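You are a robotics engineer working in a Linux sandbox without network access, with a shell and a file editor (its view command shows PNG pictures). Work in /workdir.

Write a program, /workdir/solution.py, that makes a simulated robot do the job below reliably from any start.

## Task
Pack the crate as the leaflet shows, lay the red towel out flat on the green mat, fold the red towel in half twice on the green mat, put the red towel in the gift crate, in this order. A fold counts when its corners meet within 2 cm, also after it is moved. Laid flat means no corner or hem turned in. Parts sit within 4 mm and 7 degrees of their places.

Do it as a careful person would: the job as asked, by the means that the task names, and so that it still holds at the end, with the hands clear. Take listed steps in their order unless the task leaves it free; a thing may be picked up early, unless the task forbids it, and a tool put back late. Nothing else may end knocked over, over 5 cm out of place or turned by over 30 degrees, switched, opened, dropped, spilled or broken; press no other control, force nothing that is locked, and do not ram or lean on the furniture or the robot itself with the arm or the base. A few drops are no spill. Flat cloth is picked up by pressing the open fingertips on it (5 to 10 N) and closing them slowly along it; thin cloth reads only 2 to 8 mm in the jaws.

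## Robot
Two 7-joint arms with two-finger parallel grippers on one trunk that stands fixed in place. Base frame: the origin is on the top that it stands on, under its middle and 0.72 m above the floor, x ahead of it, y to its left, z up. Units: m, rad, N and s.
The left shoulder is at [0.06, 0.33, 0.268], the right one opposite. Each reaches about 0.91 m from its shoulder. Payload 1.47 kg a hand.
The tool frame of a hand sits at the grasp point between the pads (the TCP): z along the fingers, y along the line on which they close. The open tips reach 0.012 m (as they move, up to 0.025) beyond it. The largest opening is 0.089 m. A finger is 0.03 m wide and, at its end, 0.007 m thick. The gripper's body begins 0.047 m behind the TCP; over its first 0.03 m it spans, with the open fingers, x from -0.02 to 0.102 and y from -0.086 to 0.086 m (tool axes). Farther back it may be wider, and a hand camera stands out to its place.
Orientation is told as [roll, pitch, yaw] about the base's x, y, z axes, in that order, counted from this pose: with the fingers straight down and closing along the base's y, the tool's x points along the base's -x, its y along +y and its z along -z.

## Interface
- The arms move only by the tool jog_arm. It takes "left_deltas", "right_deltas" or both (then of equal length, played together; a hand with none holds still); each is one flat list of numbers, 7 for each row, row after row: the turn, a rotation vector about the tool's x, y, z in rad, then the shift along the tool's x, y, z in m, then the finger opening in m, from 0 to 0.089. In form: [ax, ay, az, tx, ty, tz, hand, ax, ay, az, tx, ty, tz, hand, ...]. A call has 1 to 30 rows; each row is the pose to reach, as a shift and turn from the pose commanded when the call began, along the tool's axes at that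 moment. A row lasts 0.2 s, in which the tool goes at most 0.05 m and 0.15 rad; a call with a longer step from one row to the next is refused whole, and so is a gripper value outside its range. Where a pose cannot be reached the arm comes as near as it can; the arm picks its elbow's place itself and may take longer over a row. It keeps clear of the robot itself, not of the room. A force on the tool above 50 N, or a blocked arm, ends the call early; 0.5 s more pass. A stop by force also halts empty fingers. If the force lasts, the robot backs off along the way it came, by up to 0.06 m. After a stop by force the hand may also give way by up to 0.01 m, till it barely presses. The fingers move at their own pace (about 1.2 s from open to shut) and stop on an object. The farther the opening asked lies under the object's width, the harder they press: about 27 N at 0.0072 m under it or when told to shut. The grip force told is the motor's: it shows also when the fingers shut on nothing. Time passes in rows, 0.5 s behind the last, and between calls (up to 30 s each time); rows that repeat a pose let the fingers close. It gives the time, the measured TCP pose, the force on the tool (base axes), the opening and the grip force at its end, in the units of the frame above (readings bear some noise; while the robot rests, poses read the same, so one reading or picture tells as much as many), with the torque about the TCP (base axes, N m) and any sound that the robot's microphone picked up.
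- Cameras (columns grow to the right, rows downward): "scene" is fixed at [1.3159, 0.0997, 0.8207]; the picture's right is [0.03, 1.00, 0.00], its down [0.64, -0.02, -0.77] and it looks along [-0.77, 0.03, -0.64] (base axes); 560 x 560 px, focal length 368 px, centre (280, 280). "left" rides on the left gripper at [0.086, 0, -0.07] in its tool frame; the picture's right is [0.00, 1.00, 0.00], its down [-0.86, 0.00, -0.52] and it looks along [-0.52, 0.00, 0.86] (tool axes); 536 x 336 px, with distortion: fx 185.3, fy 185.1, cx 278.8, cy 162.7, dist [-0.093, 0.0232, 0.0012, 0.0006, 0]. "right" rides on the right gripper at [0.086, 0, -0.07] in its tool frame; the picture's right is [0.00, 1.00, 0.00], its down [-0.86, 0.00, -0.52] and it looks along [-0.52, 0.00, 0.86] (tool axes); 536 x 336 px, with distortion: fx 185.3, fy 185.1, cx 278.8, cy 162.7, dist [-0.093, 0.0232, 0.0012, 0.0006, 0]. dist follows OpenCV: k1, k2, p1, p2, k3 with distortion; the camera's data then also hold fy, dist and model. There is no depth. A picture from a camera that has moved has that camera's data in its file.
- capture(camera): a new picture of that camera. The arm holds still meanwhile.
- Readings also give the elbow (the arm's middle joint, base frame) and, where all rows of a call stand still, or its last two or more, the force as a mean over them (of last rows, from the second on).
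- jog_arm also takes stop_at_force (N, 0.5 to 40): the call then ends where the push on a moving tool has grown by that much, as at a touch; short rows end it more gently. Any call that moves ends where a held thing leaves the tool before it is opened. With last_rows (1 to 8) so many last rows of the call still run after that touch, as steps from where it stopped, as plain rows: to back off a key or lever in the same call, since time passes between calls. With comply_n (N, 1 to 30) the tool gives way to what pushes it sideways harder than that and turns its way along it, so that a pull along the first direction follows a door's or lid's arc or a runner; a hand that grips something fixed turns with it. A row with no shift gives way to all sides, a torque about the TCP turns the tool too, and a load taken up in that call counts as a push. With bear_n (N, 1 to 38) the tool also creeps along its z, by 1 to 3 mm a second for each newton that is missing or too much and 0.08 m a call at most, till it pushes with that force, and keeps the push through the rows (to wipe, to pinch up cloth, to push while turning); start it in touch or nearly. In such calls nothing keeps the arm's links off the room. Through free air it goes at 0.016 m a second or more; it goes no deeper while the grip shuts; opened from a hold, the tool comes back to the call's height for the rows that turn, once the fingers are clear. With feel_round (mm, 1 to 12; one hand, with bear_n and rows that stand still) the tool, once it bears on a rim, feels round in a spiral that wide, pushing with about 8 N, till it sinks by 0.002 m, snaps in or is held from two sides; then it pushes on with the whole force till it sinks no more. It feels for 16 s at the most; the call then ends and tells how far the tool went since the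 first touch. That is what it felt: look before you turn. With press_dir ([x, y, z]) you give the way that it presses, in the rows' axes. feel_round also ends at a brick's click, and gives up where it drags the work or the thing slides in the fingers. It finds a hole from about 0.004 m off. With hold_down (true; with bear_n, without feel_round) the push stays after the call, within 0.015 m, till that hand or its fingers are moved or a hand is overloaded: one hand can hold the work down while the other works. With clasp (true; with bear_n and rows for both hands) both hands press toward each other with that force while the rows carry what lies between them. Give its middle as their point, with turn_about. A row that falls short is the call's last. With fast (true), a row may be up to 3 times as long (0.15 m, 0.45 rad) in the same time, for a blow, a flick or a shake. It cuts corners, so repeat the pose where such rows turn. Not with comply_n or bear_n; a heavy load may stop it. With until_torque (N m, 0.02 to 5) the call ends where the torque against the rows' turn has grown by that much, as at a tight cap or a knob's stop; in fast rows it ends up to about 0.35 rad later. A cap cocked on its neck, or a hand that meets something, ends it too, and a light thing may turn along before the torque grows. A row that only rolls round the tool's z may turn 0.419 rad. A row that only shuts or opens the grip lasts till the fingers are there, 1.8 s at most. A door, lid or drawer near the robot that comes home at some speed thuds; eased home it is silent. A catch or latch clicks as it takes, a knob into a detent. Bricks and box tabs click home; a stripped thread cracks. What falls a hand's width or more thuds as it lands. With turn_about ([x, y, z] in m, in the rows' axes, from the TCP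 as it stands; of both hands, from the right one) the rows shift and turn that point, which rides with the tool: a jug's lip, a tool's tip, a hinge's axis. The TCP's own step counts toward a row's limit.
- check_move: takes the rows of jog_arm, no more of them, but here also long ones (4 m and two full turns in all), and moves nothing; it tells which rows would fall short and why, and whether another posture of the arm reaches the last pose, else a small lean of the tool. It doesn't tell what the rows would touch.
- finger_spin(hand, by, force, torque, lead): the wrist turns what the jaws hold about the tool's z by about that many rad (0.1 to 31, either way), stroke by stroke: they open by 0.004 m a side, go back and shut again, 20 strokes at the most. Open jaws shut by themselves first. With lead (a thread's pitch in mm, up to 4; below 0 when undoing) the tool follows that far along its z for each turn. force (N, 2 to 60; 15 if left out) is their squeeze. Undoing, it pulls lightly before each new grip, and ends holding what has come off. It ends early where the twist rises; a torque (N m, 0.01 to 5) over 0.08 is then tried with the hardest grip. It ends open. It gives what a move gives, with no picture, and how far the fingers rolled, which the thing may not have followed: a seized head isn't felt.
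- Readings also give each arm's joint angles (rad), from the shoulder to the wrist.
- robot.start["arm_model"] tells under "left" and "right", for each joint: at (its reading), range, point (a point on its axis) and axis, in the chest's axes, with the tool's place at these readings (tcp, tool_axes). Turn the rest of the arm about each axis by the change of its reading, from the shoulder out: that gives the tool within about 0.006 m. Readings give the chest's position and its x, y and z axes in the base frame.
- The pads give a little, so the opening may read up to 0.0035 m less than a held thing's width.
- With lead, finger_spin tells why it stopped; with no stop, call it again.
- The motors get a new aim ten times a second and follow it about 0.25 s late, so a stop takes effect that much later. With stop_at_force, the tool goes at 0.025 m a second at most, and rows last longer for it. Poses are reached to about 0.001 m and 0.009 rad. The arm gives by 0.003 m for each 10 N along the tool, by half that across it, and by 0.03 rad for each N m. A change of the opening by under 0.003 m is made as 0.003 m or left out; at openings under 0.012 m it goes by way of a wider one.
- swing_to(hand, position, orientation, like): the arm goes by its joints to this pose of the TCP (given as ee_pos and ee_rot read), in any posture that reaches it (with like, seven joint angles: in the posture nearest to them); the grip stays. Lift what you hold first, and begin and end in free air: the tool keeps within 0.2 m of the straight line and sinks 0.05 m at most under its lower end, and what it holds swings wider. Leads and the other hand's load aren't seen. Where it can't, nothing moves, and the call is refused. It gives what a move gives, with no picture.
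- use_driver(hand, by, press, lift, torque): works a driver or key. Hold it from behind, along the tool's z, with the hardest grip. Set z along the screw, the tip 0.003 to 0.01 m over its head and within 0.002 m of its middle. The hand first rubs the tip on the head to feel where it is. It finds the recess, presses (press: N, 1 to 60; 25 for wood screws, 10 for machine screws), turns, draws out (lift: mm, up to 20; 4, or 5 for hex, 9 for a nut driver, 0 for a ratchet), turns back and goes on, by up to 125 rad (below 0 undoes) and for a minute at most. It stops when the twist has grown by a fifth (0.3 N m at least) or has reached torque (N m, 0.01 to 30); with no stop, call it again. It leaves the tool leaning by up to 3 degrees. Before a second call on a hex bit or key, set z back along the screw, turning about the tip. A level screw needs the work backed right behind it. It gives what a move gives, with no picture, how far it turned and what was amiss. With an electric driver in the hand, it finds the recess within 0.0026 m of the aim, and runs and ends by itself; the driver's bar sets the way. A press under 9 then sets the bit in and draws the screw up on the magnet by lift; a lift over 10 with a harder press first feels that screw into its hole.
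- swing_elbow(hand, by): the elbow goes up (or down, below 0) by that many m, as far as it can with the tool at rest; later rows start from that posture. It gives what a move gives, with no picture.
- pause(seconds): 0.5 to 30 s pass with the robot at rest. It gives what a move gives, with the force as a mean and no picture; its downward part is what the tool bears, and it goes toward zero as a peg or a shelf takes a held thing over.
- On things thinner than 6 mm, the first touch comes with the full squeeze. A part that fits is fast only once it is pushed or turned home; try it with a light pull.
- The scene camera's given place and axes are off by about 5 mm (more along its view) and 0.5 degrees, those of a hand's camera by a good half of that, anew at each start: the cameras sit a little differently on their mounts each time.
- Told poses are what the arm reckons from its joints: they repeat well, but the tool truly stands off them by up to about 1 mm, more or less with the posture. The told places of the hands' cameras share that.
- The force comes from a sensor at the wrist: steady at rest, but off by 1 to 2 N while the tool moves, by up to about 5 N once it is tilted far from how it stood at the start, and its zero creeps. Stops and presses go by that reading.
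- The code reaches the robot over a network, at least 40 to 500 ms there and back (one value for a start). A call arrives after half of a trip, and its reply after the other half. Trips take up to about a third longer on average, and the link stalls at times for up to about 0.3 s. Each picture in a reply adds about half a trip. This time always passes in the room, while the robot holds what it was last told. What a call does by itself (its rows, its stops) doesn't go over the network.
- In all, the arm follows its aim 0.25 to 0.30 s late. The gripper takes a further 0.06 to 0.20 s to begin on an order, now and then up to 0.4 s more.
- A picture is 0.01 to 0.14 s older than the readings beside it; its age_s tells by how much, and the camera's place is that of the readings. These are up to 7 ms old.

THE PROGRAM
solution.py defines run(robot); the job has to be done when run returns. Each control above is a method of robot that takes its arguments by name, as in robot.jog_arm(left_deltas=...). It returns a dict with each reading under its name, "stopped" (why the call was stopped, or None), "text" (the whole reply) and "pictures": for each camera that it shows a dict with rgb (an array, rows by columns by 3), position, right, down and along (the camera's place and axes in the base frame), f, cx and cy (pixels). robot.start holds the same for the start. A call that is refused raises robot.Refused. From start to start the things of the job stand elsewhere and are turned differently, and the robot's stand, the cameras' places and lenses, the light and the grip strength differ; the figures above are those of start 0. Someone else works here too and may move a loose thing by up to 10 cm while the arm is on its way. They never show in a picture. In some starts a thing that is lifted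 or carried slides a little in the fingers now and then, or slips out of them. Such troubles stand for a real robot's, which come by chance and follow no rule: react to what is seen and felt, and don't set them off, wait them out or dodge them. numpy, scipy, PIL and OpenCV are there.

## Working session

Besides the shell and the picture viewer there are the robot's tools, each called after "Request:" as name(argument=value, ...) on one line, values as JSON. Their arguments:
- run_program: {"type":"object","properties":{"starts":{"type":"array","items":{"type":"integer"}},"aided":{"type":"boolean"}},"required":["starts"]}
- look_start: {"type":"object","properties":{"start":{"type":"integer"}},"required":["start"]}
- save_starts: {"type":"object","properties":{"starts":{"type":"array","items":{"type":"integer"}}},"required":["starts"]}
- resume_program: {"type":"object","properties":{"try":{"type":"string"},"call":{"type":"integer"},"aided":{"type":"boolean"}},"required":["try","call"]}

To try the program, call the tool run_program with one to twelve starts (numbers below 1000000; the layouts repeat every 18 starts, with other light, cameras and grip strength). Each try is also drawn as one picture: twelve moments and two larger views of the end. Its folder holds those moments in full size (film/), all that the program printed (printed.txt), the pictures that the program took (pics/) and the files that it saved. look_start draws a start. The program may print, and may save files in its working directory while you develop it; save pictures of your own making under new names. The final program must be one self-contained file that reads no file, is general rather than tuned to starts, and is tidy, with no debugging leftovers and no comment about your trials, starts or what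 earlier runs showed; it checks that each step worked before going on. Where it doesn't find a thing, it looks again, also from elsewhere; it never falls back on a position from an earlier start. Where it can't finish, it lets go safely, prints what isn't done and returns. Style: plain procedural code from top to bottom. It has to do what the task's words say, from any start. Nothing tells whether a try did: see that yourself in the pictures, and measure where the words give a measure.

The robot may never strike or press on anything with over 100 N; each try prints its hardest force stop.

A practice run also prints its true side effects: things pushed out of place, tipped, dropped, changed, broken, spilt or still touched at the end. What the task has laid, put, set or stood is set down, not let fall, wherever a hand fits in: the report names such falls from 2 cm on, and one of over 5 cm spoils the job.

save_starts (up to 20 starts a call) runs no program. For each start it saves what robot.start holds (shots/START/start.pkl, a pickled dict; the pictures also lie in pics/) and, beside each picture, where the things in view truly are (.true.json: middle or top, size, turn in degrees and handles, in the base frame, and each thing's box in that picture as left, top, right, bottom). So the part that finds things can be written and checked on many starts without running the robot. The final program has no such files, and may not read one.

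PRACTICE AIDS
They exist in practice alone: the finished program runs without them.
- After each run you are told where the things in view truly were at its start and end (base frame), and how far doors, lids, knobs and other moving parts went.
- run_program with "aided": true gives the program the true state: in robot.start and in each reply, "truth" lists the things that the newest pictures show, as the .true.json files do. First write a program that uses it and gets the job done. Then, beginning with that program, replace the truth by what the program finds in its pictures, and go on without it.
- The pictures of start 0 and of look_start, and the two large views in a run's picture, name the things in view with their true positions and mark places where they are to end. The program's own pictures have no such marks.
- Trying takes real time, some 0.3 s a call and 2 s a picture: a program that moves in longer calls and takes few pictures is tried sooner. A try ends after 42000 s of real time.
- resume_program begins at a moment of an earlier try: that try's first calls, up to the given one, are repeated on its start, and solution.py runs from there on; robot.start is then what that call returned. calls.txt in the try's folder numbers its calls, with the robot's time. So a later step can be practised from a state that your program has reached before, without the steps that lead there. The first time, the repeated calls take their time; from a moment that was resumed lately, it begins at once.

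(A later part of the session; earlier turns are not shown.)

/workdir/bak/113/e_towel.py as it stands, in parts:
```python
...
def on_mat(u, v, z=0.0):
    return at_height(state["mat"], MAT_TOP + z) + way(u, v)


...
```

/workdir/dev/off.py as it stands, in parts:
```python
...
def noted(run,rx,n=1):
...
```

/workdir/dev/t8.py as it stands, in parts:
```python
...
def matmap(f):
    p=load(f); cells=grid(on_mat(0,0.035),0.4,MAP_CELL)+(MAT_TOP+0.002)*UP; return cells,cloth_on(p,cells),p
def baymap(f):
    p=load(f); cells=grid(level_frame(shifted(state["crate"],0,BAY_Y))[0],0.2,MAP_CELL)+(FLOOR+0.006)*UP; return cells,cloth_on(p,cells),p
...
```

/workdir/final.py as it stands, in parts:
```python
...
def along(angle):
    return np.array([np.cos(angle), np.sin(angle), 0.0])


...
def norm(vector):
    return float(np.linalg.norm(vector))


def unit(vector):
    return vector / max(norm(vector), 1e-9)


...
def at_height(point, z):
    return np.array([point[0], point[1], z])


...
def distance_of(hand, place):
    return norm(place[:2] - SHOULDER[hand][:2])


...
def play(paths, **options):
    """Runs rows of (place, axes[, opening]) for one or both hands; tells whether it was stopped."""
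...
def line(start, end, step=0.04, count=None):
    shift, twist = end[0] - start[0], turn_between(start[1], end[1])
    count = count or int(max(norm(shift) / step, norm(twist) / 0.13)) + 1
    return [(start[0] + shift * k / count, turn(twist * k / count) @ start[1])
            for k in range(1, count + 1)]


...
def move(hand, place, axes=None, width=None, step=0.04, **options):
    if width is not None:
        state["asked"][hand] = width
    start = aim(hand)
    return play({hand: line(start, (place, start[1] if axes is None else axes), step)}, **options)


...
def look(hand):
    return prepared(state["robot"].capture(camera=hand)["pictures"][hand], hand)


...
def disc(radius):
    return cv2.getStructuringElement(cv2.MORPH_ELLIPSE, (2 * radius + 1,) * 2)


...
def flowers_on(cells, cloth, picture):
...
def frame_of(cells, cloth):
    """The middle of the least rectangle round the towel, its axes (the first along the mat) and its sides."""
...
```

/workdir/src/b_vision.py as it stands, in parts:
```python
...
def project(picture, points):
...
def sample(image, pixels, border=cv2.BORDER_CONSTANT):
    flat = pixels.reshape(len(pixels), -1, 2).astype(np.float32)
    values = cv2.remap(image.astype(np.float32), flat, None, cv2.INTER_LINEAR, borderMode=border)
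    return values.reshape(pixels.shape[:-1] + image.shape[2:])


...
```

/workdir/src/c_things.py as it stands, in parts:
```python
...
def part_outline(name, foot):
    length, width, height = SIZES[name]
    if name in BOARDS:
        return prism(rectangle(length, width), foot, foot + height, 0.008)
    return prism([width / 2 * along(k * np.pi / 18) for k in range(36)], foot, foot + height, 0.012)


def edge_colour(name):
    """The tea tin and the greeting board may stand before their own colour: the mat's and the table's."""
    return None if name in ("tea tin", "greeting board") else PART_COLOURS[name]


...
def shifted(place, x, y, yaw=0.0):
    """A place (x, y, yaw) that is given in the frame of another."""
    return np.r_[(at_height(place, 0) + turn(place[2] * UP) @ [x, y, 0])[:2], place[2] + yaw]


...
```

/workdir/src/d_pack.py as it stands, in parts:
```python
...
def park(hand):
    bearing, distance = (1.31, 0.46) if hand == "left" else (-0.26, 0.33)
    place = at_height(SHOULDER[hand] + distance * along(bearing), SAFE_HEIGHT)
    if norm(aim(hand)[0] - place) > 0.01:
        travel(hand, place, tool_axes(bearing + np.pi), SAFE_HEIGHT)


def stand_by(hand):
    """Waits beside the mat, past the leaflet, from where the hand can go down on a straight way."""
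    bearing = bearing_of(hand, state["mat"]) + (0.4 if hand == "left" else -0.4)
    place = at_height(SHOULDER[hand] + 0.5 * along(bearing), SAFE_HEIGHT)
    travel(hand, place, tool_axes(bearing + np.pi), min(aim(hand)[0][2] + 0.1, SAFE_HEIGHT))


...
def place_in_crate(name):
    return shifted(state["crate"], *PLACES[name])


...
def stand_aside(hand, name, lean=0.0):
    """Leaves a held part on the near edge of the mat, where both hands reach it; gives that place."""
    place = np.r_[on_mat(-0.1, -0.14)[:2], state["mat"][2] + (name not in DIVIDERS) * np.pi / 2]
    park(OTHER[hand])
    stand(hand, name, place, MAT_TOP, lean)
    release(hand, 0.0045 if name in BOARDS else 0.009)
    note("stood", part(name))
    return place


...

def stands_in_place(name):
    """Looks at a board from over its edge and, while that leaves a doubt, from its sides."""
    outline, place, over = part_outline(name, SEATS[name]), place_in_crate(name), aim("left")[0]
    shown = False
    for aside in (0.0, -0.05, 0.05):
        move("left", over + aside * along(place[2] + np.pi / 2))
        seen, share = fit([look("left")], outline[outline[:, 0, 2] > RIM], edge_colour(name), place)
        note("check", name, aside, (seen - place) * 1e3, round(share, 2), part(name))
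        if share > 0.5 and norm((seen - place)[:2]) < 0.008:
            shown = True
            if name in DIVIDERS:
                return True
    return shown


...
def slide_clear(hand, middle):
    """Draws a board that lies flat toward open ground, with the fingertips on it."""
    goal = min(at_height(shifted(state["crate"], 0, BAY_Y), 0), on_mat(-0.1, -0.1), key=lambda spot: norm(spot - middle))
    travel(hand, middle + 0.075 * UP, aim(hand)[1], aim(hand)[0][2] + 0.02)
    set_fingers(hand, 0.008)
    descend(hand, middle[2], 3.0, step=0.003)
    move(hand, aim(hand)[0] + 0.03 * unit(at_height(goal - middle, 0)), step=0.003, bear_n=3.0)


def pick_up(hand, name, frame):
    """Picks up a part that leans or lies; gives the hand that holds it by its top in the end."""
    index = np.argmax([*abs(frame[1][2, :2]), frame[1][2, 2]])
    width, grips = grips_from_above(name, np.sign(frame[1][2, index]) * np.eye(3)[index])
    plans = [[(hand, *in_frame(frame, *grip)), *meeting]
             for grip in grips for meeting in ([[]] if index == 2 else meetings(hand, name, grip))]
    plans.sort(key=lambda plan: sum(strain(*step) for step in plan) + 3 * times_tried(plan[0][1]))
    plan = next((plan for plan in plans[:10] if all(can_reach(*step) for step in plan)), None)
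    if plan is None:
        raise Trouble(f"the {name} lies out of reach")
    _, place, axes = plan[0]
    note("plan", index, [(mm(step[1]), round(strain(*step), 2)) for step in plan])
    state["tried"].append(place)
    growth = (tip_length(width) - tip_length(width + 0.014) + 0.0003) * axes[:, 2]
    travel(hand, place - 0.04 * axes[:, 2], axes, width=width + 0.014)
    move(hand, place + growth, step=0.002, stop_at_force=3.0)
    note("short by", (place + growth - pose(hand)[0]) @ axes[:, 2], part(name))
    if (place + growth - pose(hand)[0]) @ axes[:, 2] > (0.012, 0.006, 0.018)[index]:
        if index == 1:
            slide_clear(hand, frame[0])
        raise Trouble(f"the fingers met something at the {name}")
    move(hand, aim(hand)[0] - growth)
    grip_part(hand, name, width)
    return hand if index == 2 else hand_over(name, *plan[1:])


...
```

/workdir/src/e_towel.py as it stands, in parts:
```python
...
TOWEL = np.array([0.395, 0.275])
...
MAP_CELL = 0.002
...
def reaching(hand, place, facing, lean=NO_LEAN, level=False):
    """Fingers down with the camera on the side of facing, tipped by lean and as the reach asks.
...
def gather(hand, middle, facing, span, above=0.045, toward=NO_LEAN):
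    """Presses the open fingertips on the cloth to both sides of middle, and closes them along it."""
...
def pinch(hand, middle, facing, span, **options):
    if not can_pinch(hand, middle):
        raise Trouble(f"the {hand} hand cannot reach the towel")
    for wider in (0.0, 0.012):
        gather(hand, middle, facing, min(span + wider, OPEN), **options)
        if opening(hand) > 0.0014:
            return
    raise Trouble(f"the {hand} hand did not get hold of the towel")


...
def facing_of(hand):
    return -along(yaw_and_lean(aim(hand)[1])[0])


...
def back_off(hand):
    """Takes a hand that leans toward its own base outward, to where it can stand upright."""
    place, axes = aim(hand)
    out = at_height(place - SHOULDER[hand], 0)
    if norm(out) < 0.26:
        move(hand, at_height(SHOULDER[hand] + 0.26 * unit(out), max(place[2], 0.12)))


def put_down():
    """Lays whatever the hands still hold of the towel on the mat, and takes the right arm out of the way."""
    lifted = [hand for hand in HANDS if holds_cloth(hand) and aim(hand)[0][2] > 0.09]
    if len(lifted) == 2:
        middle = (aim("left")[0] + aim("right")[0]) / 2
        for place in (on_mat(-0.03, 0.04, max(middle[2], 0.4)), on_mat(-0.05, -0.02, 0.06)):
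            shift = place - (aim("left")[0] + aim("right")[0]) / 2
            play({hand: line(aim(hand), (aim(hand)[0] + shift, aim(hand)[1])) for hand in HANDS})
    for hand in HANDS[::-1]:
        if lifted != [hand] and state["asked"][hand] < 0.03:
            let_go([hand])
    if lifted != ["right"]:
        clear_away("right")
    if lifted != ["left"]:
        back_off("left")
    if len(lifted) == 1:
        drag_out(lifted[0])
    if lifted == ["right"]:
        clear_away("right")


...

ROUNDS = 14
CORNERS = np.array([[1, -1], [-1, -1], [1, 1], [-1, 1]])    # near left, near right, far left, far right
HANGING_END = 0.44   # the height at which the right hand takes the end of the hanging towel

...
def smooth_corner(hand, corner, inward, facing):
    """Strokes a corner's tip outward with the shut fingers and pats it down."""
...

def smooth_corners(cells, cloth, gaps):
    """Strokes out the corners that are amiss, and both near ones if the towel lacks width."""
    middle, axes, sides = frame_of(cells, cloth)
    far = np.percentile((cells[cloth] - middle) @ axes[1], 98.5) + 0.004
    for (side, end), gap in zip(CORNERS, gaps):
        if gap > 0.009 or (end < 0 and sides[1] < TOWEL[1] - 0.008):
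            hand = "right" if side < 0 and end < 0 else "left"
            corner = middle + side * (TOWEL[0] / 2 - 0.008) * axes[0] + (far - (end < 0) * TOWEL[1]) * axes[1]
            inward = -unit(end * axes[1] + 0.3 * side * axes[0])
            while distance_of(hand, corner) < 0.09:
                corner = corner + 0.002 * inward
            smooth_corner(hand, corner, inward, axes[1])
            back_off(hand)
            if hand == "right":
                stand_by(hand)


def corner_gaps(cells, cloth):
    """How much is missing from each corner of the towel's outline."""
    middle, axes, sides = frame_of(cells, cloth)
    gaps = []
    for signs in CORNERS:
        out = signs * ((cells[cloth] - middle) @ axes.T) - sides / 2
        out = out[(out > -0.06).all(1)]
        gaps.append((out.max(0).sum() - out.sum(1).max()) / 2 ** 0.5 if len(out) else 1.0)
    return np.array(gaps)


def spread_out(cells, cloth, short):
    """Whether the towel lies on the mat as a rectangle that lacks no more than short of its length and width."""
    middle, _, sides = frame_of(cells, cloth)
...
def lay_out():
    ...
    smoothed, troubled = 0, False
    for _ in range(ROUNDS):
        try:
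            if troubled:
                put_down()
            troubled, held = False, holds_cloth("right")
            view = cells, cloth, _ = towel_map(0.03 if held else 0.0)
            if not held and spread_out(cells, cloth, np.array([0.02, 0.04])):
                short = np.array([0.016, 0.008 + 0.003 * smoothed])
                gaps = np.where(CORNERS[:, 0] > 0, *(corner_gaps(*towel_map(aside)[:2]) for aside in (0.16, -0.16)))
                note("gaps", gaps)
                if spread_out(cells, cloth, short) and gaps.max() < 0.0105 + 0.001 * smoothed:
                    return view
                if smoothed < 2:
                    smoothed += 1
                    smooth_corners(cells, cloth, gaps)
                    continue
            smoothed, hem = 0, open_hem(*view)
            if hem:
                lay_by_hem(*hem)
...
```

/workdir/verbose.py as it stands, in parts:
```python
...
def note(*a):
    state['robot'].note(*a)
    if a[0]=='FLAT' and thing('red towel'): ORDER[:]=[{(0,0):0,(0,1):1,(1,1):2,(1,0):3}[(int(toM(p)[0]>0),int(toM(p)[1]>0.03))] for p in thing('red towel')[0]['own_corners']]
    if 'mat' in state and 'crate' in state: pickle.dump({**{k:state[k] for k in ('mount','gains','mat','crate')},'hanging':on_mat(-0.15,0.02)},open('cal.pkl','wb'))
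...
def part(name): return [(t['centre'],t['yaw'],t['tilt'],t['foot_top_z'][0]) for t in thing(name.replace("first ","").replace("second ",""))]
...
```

```bash
cd /workdir/dev; sed -n 1,34p ../src/b_vision.py; sed -n 69,74p ../src/b_vision.py; cat > t10.py <<'E'
from t8 import *
ims=[]
for s in (1008,1010,1014,1016,1017,1020):
    N=noted(f'133_start{s}',r'^# FOLD',1)
    c,m,p=baymap(N[-1][2][-1]); uv=project(p,c).astype(np.float32)
    im=cv2.remap(cv2.imread(p['file']),uv[...,0],uv[...,1],cv2.INTER_LINEAR)
    hsv=sample(p['hsv'],uv); ring=(cv2.dilate(m.astype(np.uint8),disc(7))>0)&~(cv2.dilate(m.astype(np.uint8),disc(3))>0); inner=cv2.erode(m.astype(np.uint8),disc(5))>0
    w=inner&(hsv[...,1]<0.3)
    print(s,'wood',np.percentile(hsv[ring],[5,50,95],axis=0).T.round(2).tolist(),'white',np.percentile(hsv[w],[5,50,95],axis=0).T[1:].round(2).tolist())
    im=cv2.resize(im,None,fx=2,fy=2,interpolation=cv2.INTER_NEAREST); M=cv2.resize(m.astype(np.uint8),None,fx=2,fy=2,interpolation=cv2.INTER_NEAREST)
    cv2.drawContours(im,cv2.findContours(M,cv2.RETR_LIST,cv2.CHAIN_APPROX_NONE)[0],-1,(255,255,0),1); ims.append(im)
cv2.imwrite('/workdir/viz/a.png',np.vstack([np.hstack(ims[:3]),np.hstack(ims[3:])]))
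E
python t10.py
```

```text
# ---------------------------------------------------------------- pictures

# Each colour: its range of hue in degrees and of saturation, and weights on red, green and blue
# that make it stand out from the table.
COLOURS = {
    "wood": ((24, 44), (0.36, 1.0), (1.0, 0.0, 0.0)),
    "green": ((100, 175), (0.12, 1.0), (-1.0, 1.0, 0.0)),
    "blue": ((190, 240), (0.1, 1.0), (-1.0, 0.0, 1.0)),
    "yellow": ((38, 66), (0.48, 1.0), (0.0, 1.0, -1.2)),
    "pink": ((320, 364), (0.11, 0.6), (1.0, -1.0, 0.0)),
    "purple": ((240, 310), (0.1, 1.0), (0.0, -1.0, 1.0)),
    "white": ((25, 120), (0.0, 0.32), (0.0, 0.0, 0.7)),
    "red": ((342, 376), (0.45, 1.0), (1.0, -1.0, 0.0)),
    "heart": ((345, 372), (0.35, 1.0), (1.0, -1.0, 0.0)),
}


def prepared(picture, hand):
    rgb = (np.asarray(picture["rgb"]) * state["gains"][hand]).astype(np.float32)
    hsv = cv2.cvtColor(cv2.GaussianBlur(rgb, (0, 0), 0.7) / 255, cv2.COLOR_RGB2HSV)
    washed_out = (np.asarray(picture["rgb"])[..., 0] > 250) & ((abs(hsv[..., 0] - 60) < 15) | (hsv[..., 1] < 0.1))
    hsv[washed_out] = hsv[washed_out] * [0, 1.35, 1] + [43, 0, 0]
    fingers = (hsv[..., 2] < 0.27) & (hsv[..., 1] * hsv[..., 2] < 0.075)
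    fingers[:172] = False
    fingers[274:] = True
    fingers = cv2.morphologyEx(fingers.astype(np.uint8), cv2.MORPH_OPEN, np.ones((3, 3)))
    return {"hand": hand, "raw": picture, "rgb": rgb, "hsv": hsv,
            "free": cv2.dilate(fingers, np.ones((7, 7))) == 0,
            "told": (np.array(picture["position"]),
                     np.array([picture["right"], picture["down"], picture["along"]]).T),
            "focal": np.array([picture["f"], picture.get("fy", picture["f"])]),
            "centre": np.array([picture["cx"], picture["cy"]]), "dist": np.array(picture["dist"])}


def coloured(picture, colour):
    (low, high), (least, most), _ = COLOURS[colour]
    hue, saturation, value = np.moveaxis(picture["hsv"], -1, 0)
    return ((hue - low) % 360 < high - low) & (saturation > least) & (saturation <= most) & (value > 0.18)


1008 wood [[25.98, 35.02, 36.62], [0.2, 0.45, 0.49], [0.17, 0.37, 0.59]] white [[0.15, 0.19, 0.29], [0.85, 0.93, 0.96]]
1010 wood [[28.25, 35.23, 37.39], [0.2, 0.44, 0.51], [0.19, 0.43, 0.57]] white [[0.12, 0.17, 0.28], [0.85, 0.92, 0.95]]
1014 wood [[25.37, 33.98, 35.38], [0.21, 0.45, 0.56], [0.18, 0.43, 0.55]] white [[0.17, 0.2, 0.29], [0.88, 0.96, 1.0]]
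1016 wood [[28.45, 34.56, 36.85], [0.21, 0.46, 0.5], [0.22, 0.46, 0.57]] white [[0.07, 0.13, 0.27], [0.91, 0.96, 0.99]]
1017 wood [[27.95, 34.22, 35.81], [0.26, 0.45, 0.51], [0.2, 0.38, 0.49]] white [[0.17, 0.2, 0.29], [0.73, 0.88, 0.94]]
1020 wood [[25.66, 33.98, 36.0], [0.22, 0.45, 0.5], [0.18, 0.4, 0.56]] white [[0.15, 0.19, 0.28], [0.9, 0.96, 0.98]]
```

View /workdir/viz/a.png

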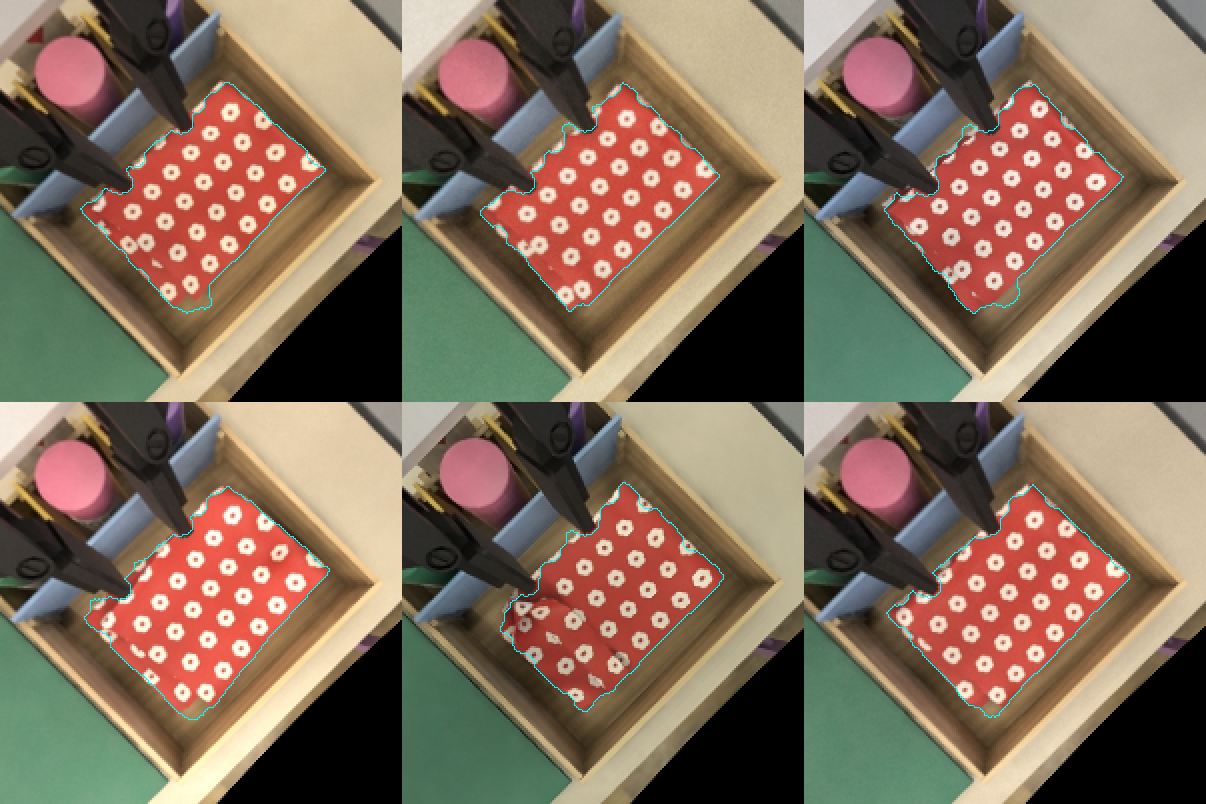

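```bash
cd /workdir/dev; cat > t11.py <<'E'
from t8 import *
for s in (1008,1010,1014,1016,1017,1018,1020):
    N=noted(f'133_start{s}',r'^# FLAT',3)[0]
    cells,cloth,p=matmap(N[2][0]); middle,axes,sides=frame_of(cells,cloth); fl=(flowers_on(cells,cloth,p)-middle)@axes.T; P=(cells[cloth]-middle)@axes.T
    out=[]
    for side in (1,-1):
        d=sides[0]/2-side*P[:,0]; v=P[(d>0.012)&(d<0.04),1]; lo,hi=np.percentile(v,[1.5,98.5]); f=fl[(sides[0]/2-side*fl[:,0]<0.07)]; 
        out+=[round((hi-lo)/0.97,4),round((hi+lo)/2,4),f[abs(f[:,1]-(hi+lo)/2)<0.013,1].round(4),'|']
    print(s,sides,*out)
E
python t11.py; cd ..; for s in 1011 1012 1021; do echo == $s; grep "^# \(PACKED\|TROUBLE\|hem\|lowest\|spread\|gaps\|FLAT\|smoothed\)" runs/133_start$s/log.txt | sed -n '/PACKED/,$p' | cut -c3-75 | awk '{ if ($1=="smoothed") printf "sm ";  else if ($1=="lowest") printf "DIAG "; else if ($1=="hem") printf "\nHEM(%s) ", $4; else print }' ; done
```

```text
1008 [0.3922 0.2765] 0.2771 -0.0007 [-0.0014 -0.0006  0.0004] | 0.2751 -0.0023 [-0.0011 -0.0027] |
1010 [0.389  0.2741] 0.2746 0.0003 [-0.001  -0.0006  0.    ] | 0.2684 -0.0013 [-0.0044 -0.0054] |
1014 [0.3921 0.2756] 0.277 -0.0001 [0.0001 0.0001] | 0.2782 -0.002 [-0.0019 -0.0021 -0.0038] |
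1016 [0.3927 0.2758] 0.277 -0.0017 [-0.0013 -0.0006  0.0005] | 0.2742 -0.0026 [-0.0011 -0.0027] |
1017 [0.3923 0.2766] 0.2743 -0.0016 [-0.003  -0.0018 -0.0012] | 0.2771 -0.0009 [-0.0009 -0.001 ] |
1018 [0.3882 0.2726] 0.2597 -0.001 [-0.008 -0.006] | 0.2767 0.0005 [ 0.0004 -0.0002 -0.0013] |
1020 [0.3881 0.2743] 0.2708 -0.0021 [-0.0048 -0.0049 -0.0038] | 0.276 -0.0015 [-0.0008 -0.0004] |
== 1011
PACKED
DIAG 
HEM(False) spread (23,-31,0) [0.3875 0.1994] 0.955 [0.0169 0.0069 0.0058 0.0067]

HEM(True) spread (-19,36,0) [0.3748 0.2729] 0.985 [0.006  0.0023 0.0099 0.0039]
DIAG 
HEM(False) spread (8,-38,0) [0.3695 0.1987] 0.933 [0.0033 0.0059 0.0027 0.0199]

HEM(False) 
HEM(False) TROUBLE the towel could not be carried on ('(-119,-129,45) (162,54,10) (2
DIAG 
HEM(False) spread (11,-33,0) [0.388  0.1897] 0.989 [0.0184 0.0129 0.0071 0.0025]

HEM(True) spread (-13,36,0) [0.3905 0.2728] 1.001 [0.0087 0.0058 0.0054 0.004 ]
gaps [0.0086 0.0046 0.0045 0.0036]
spread (-13,36,0) [0.3905 0.2728] 1.001 [0.0087 0.0058 0.0054 0.004 ]
FLAT ('(184,171,1) (-213,167,1) (-205,-107,3) (184,-85,19)', 0.98, 0.022)
== 1012
PACKED
DIAG 
HEM(False) spread (44,-43,0) [0.3796 0.1834] 0.913 [0.0191 0.0109 0.0044 0.0051]

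HEM(True) spread (-8,42,0) [0.3829 0.2356] 0.996 [0.009  0.0022 0.008  0.0013]
gaps [0.0094 0.0032 0.0065 0.0019]
spread (-8,42,0) [0.3829 0.2356] 0.996 [0.009  0.0022 0.008  0.0013]
sm sm spread (-3,31,0) [0.3832 0.2303] 0.977 [0.0147 0.0023 0.0101 0.0022]
DIAG DIAG 
HEM(False) DIAG TROUBLE the towel hangs in a bunch ('(-200,-3,441) (-185,4,532) (-235,39,
DIAG 
HEM(False) spread (17,-48,0) [0.3665 0.2021] 0.98 [0.0096 0.0127 0.0163 0.0061]

HEM(False) spread (20,-35,0) [0.3253 0.204 ] 0.975 [0.0272 0.0169 0.012  0.0046]

HEM(False) == 1021
PACKED
DIAG DIAG 
HEM(False) TROUBLE the right hand did not get hold of the towel ('(167,103,52) (-131
TROUBLE the left hand did not get hold of the towel ('(163,113,39) (-130,

HEM(False) spread (0,-11,0) [0.3355 0.2116] 0.948 [0.0142 0.0092 0.0117 0.0032]

HEM(False) spread (7,-38,0) [0.3403 0.2067] 0.992 [0.0257 0.0026 0.0035 0.0049]

HEM(False) spread (27,-15,0) [0.3789 0.2093] 0.976 [0.0119 0.0133 0.0064 0.0042]

HEM(True) spread (-5,30,0) [0.3932 0.2734] 1.0 [0.0118 0.0021 0.0033 0.0031]
gaps [0.0138 0.0043 0.0023 0.0021]
spread (-5,30,0) [0.3932 0.2734] 1.0 [0.0118 0.0021 0.0033 0.0031]
sm spread (-5,30,0) [0.393  0.2735] 1.0 [0.0073 0.0032 0.0029 0.0049]
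gaps [0.0123 0.0057 0.0035 0.0029]
spread (-5,30,0) [0.393  0.2735] 1.0 [0.0073 0.0032 0.0029 0.0049]
sm spread (-5,30,0) [0.393  0.2733] 1.0 [0.0081 0.0039 0.0045 0.0047]
gaps [0.0131 0.0062 0.0031 0.0021]
spread (-5,30,0) [0.393  0.2733] 1.0 [0.0081 0.0039 0.0045 0.0047]
DIAG 
HEM(False) 
HEM(False) TROUBLE the towel could not be carried on ('(-184,39,145) (157,69,195) (2
TROUBLE the towel could not be laid flat ('(-184,39,145) (157,69,195) (22
```

```bash
cd /workdir; grep -n "located\|TROUBLE\|plan" runs/133_start1013/log.txt | cut -c1-170 | head -12; n=$(grep -n "located" runs/133_start1013/log.txt | head -1 | cut -d: -f1); sed -n "$((n-14)),$((n+12))p" runs/133_start1013/log.txt | cut -c1-200
```

```text
159:# TROUBLE stopped in row 5 (left hand): the held thing left the tool; the commanded pose is now the measured one
172:# located [ 0.5353 -0.0791  0.0253] [-0.6872  0.7232  0.0695] [([0.536, -0.08, 0.026], 133.0, 89, -0.01)]
197:# TROUBLE the tea tin lies out of reach
210:# located [ 0.5354 -0.0788  0.0259] [0.1466 0.9877 0.0543] [([0.536, -0.08, 0.026], 133.0, 89, -0.01)]
235:# TROUBLE the tea tin lies out of reach
247:# located [ 0.5352 -0.0793  0.0247] [-0.9214 -0.3844 -0.0581] [([0.536, -0.08, 0.026], 133.0, 89, -0.01)]
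270:# TROUBLE the tea tin lies out of reach
282:# located [ 0.5351 -0.0791  0.0248] [-0.2305  0.9711  0.0613] [([0.536, -0.08, 0.026], 133.0, 89, -0.01)]
307:# TROUBLE the tea tin lies out of reach
319:# located [ 0.5351 -0.0791  0.0248] [-0.4316  0.9008 -0.0474] [([0.536, -0.08, 0.026], 133.0, 89, -0.01)]
342:# TROUBLE the tea tin lies out of reach
354:# located [ 0.535  -0.0792  0.0248] [ 0.494  -0.8672 -0.0624] [([0.536, -0.08, 0.026], 133.0, 89, -0.01)]
125 jog_a t=248.4 (2) l n=30 p=[0.58, -0.0143, 0.1909] r=[0.0, 0.002, 2.573] F=[0.0, 0.3, 0.5] T=[-0.04, -0.02, -0.01] w=0.0452 g=0.1 q=[0.42, 0.57, 0.23, 1.38, -0.13, 1.21, 0.09]  ['stopped in row 5 
# TROUBLE stopped in row 5 (left hand): the held thing left the tool; the commanded pose is now the measured one
126 jog_a t=249.7 (1) l n=1 p=[0.5799, -0.0141, 0.1911] r=[0.0, 0.0, 2.573] F=[0.2, 0.0, 0.4] T=[-0.01, 0.01, 0.0] w=0.0541 g=0.1 q=[0.42, 0.57, 0.23, 1.38, -0.13, 1.21, 0.09]  
127 jog_a t=251.2 (1) l n=4 p=[0.5801, -0.0148, 0.2608] r=[0.0, 0.0, 2.573] F=[0.0, 0.0, 0.1] T=[0.0, -0.02, 0.0] w=0.0541 g=0.0 q=[0.43, 0.56, 0.23, 1.2, -0.12, 1.4, 0.08]  
128 jog_a t=256.6 (4) l n=20 p=[0.58, -0.0152, 0.1607] r=[0.002, -0.002, -1.527] F=[0.0, 0.0, 0.4] T=[0.0, 0.0, -0.01] w=0.0889 g=0.0 q=[0.66, 0.58, -0.1, 1.43, 0.06, 1.13, 2.17]  
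129 capture {'camera': 'left'}
130 jog_a t=259.9 (2) l n=12 p=[0.5801, -0.0148, 0.1602] r=[0.002, 0.001, -2.978] F=[0.0, 0.1, 0.2] T=[-0.03, 0.0, 0.01] w=0.0889 g=0.0 q=[0.48, 0.59, 0.15, 1.43, -0.09, 1.13, 0.8]  
131 capture {'camera': 'left'}
132 jog_a t=263.1 (2) l n=12 p=[0.5803, -0.0145, 0.1594] r=[0.0, 0.002, 1.806] F=[-0.1, -0.2, 0.1] T=[0.02, -0.02, -0.01] w=0.0889 g=0.1 q=[0.29, 0.62, 0.4, 1.43, -0.25, 1.14, -0.61]  
133 capture {'camera': 'left'}
134 jog_a t=266.6 (2) l n=12 p=[0.5807, -0.0148, 0.1603] r=[0.0, -0.002, 0.358] F=[0.1, 0.0, 0.3] T=[-0.02, 0.0, 0.0] w=0.0889 g=0.0 q=[0.13, 0.68, 0.65, 1.41, -0.42, 1.19, -1.96]  
135 swing t=268.1 (1) l n=0 p=[0.5806, -0.0149, 0.1605] r=[0.001, -0.002, 0.36] F=[-0.1, 0.1, 0.1] T=[-0.01, -0.04, -0.02] w=0.0889 g=0.0 q=[0.57, 0.58, 0.02, 1.43, -0.01, 1.13, -2.19] {'by': 0.3} ['l
136 capture {'camera': 'left'}
# spotted tea tin 0.73 0.91
# located [ 0.5353 -0.0791  0.0253] [-0.6872  0.7232  0.0695] [([0.536, -0.08, 0.026], 133.0, 89, -0.01)]
137 check_move every row is in reach
138 check_move every row is in reach
139 check_move right hand would fall short: row 6, 7, 8, 9, 10 (row 6: the arm would meet the other arm; short by 0.098 m and 0.175 rad; another posture of the arm reaches the last pose)
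140 check_move every row is in reach
141 check_move every row is in reach
142 check_move right hand would fall short: row 5, 6, 7, 8, 9, 10 (row 5: the arm would meet the other arm; short by 0.007 m and 0.017 rad; another posture of the arm reaches the last pose)
143 check_move every row is in reach
144 check_move every row is in reach
145 check_move right hand would fall short: row 5, 6, 7, 8, 9, 10 (row 5: the arm would meet the other arm; short by 0.007 m and 0.017 rad; another posture of the arm reaches the last pose)
146 check_move every row is in reach
147 check_move every row is in reach
148 check_move right hand would fall short: row 6, 7, 8, 9, 10 (row 6: the arm would meet the other arm; short by 0.098 m and 0.175 rad; another posture of the arm reaches the last pose)
```

```bash
cd /workdir; mkdir -p bak/133 && cp src/*.py bak/133/; python - <<'E'
import sys; sys.path.insert(0,'dev'); from ed import F
with F('d_pack.py') as f:
    f.sub('stands_in_place','''
def stands_in_place(name):
    """Looks at a board from over its edge and, while that leaves a doubt, from its sides."""
    outline, place, over = part_outline(name, SEATS[name]), place_in_crate(name), aim("left")[0]
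    for aside in (0.0, -0.05, 0.05):
        move("left", over + aside * along(place[2] + np.pi / 2))
        seen, share = fit([look("left")], outline[outline[:, 0, 2] > RIM], edge_colour(name), place)
        note("check", name, aside, (seen - place) * 1e3, round(share, 2), part(name))
        if share > 0.5 and norm((seen - place)[:2]) < 0.008:
            return True
    return False
''')
    f.rep('''    goal = min(at_height(shifted(state["crate"], 0, BAY_Y), 0), on_mat(-0.1, -0.1), key=lambda spot: norm(spot - middle))
''','''    goals = at_height(shifted(state["crate"], 0, BAY_Y), 0), on_mat(-0.1, -0.1)
    goal = min(goals, key=lambda spot: norm(spot - middle))
''')
    f.rep('''    plan = next((plan for plan in plans[:10]''','''    for idle in (hand, OTHER[hand]):
        park(idle)
    plan = next((plan for plan in plans[:10]''')
    f.rep('on_mat(-0.1, -0.14)[:2]','on_mat(-0.12, -0.125)[:2]')
with F('e_towel.py') as f:
    f.rep('''    for wider in (0.0, 0.012):
        gather(hand, middle, facing, min(span + wider, OPEN), **options)
''','''    for more in (0.0, 0.008):
        gather(hand, middle + more * unit(on_mat(0, 0) - middle), facing, min(span + more, OPEN), **options)
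''')
    f.rep('''        middle = (aim("left")[0] + aim("right")[0]) / 2
        for place in (on_mat(-0.03, 0.04, max(middle[2], 0.4)), on_mat(-0.05, -0.02, 0.06)):
            shift = place - (aim("left")[0] + aim("right")[0]) / 2
            play({hand: line(aim(hand), (aim(hand)[0] + shift, aim(hand)[1])) for hand in HANDS})
''','''        for z in (0.35, 0.06):
            play({hand: line(aim(hand), (place, reaching(hand, place, facing_of(hand))), count=25)
                  for hand, place in zip(HANDS, (on_mat(0.07, 0.07, z), on_mat(-0.14, -0.11, z)))})
''')
    f.sub('smooth_corners','''
def smooth_corners(cells, cloth, gaps):
    """Strokes out the corners that are amiss."""
    middle, axes, _ = frame_of(cells, cloth)
    far = np.percentile((cells[cloth] - middle) @ axes[1], 98.5) + 0.004
    for side, end in CORNERS[gaps > 0.85 * FLAT_GAPS]:
        hand = "right" if side < 0 and end < 0 else "left"
        corner = middle + side * (TOWEL[0] / 2 - 0.008) * axes[0] + (far - (end < 0) * TOWEL[1]) * axes[1]
        inward = -unit(end * axes[1] + 0.3 * side * axes[0])
        while distance_of(hand, corner) < 0.09:
            corner = corner + 0.002 * inward
        smooth_corner(hand, corner, inward, axes[1])
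        back_off(hand)
        if hand == "right":
            stand_by(hand)
''')
    f.sub('corner_gaps','''
def corner_gaps(cells, cloth):
    """How much is missing from each corner of the towel's outline or, at a near one, from its width."""
    middle, axes, sides = frame_of(cells, cloth)
    gaps = []
    for signs in CORNERS:
        out = signs * ((cells[cloth] - middle) @ axes.T) - sides / 2
        width = np.clip(1 - abs(out[:, 0] + 0.028) / 0.02, 0, 1).sum() * MAP_CELL ** 2 / 0.02
        out = out[(out > -0.06).all(1)]
        gap = (out.max(0).sum() - out.sum(1).max()) / 2 ** 0.5 if len(out) else 1.0
        gaps.append(max(gap, (signs[1] < 0) * (TOWEL[1] - width)))
    return np.array(gaps)
''')
    f.rep('''                short = np.array([0.016, 0.008 + 0.003 * smoothed])
''','')
    f.rep('''spread_out(cells, cloth, short) and gaps.max() < 0.0105 + 0.001 * smoothed''','''spread_out(cells, cloth, 0.016) and (gaps < FLAT_GAPS + 0.0012 * smoothed).all()''')
    f.rep('''ROUNDS = 14
''','''ROUNDS = 30
''')
    f.rep('''HANGING_END = 0.44 ''','''FLAT_GAPS = np.array([0.0105, 0.0105, 0.0075, 0.0075])      # the corners that were held keep a slight curl
HANGING_END = 0.44 ''')
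E
cd dev; cat > t11.py <<'E'
from t8 import *
for s in (1008,1010,1011,1014,1016,1017,1018,1020,1021):
  for N in noted(f'133_start{s}',r'^# gaps',3):
    print(s,np.where(CORNERS[:,0]>0,*(corner_gaps(*matmap(f)[:2]) for f in N[2][1:])),N[0],[l for l in noted(f'133_start{s}',r'^# map',1) if l[1]==N[1]][0][0][5:])
E
python t11.py
```

```text
1008 [0.0045 0.0035 0.0047 0.0032] # gaps [0.0045 0.0035 0.0047 0.0032]  ('(179,174,6) (-216,164,1) (-208,-112,6) (187,-95,16)', 1.0, 0.019)
1010 [0.0078 0.0072 0.0029 0.0021] # gaps [0.0078 0.0053 0.0029 0.0021]  ('(179,176,1) (-217,162,5) (-202,-96,26) (182,-94,18)', 0.98, 0.029)
1011 [0.0086 0.0046 0.0045 0.0036] # gaps [0.0086 0.0046 0.0045 0.0036]  ('(184,171,1) (-213,167,1) (-205,-107,3) (184,-85,19)', 0.98, 0.022)
1014 [0.0031 0.0044 0.005  0.0083] # gaps [0.0031 0.0044 0.005  0.0083]  ('(-201,-101,17) (195,-101,11) (188,169,6) (-196,161,6)', 0.99, 0.02)
1016 [0.0055 0.0061 0.0037 0.0033] # gaps [0.0055 0.0061 0.0037 0.0033]  ('(189,-95,15) (-204,-111,13) (-217,160,4) (179,175,1)', 1.0, 0.018)
1017 [0.0052 0.003  0.008  0.0041] # gaps [0.0052 0.003  0.008  0.0041]  ('(185,-96,19) (-205,-104,12) (-211,169,1) (182,162,16)', 0.99, 0.022)
1018 [0.0158 0.0062 0.005  0.0043] # gaps [0.005  0.0062 0.005  0.0043]  ('(-208,163,1) (186,171,1) (199,-80,13) (-193,-105,17)', 0.97, 0.02)
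1020 [0.0051 0.0057 0.0054 0.0081] # gaps [0.0024 0.0057 0.0054 0.0081]  ('(184,-87,16) (-204,-106,11) (-213,164,3) (180,173,1)', 0.98, 0.019)
1021 [0.0138 0.0043 0.0023 0.0021] # gaps [0.0138 0.0043 0.0023 0.0021]  ('(188,170,4) (-208,158,1) (-198,-110,16) (186,-87,17)', 0.99, 0.02)
1021 [0.0123 0.0057 0.0035 0.0029] # gaps [0.0123 0.0057 0.0035 0.0029]  ('(188,170,4) (-208,158,1) (-198,-110,16) (188,-90,14)', 0.99, 0.019)
1021 [0.0131 0.0062 0.0031 0.0021] # gaps [0.0131 0.0062 0.0031 0.0021]  ('(188,170,4) (-208,158,1) (-198,-110,16) (188,-91,13)', 0.99, 0.019)
```

```bash
cd /workdir/dev; cat > t12.py <<'E'
from t8 import *
def show(f,c):
    cells,m,p=matmap(f); u=np.linspace(0.06,-0.06,360); P=on_mat(*c,MAT_TOP+0.002)+u[None,:,None]*way(1,0)+u[:,None,None]*way(0,1); uv=project(p,P).astype(np.float32)
    im=cv2.remap(cv2.imread(f),uv[...,0],uv[...,1],cv2.INTER_CUBIC)
    e=cells[m&~ndimage.binary_erosion(m)]-on_mat(*c)
    for q in e: cv2.circle(im,(int(180-q@way(1,0)*3000),int(180-q@way(0,1)*3000)),1,(255,255,0),-1)
    return im
ims=[]
for s,k,j,c in ((1021,0,1,(0.17,-0.08)),(1021,2,1,(0.17,-0.08)),(1011,0,1,(0.17,-0.08)),(1010,0,1,(0.17,-0.08)),(1020,0,2,(-0.19,0.14)),(1014,0,2,(-0.19,0.14)),(1017,0,1,(0.16,0.14)),(1018,0,1,(0.17,-0.05))):
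    ims.append(show(noted(f'133_start{s}',r'^# gaps',3)[k][2][j],c))
cv2.imwrite('/workdir/viz/a.png',np.vstack([np.hstack(ims[:4]),np.hstack(ims[4:])]))
E
python t12.py
```

```text
(no output)
```

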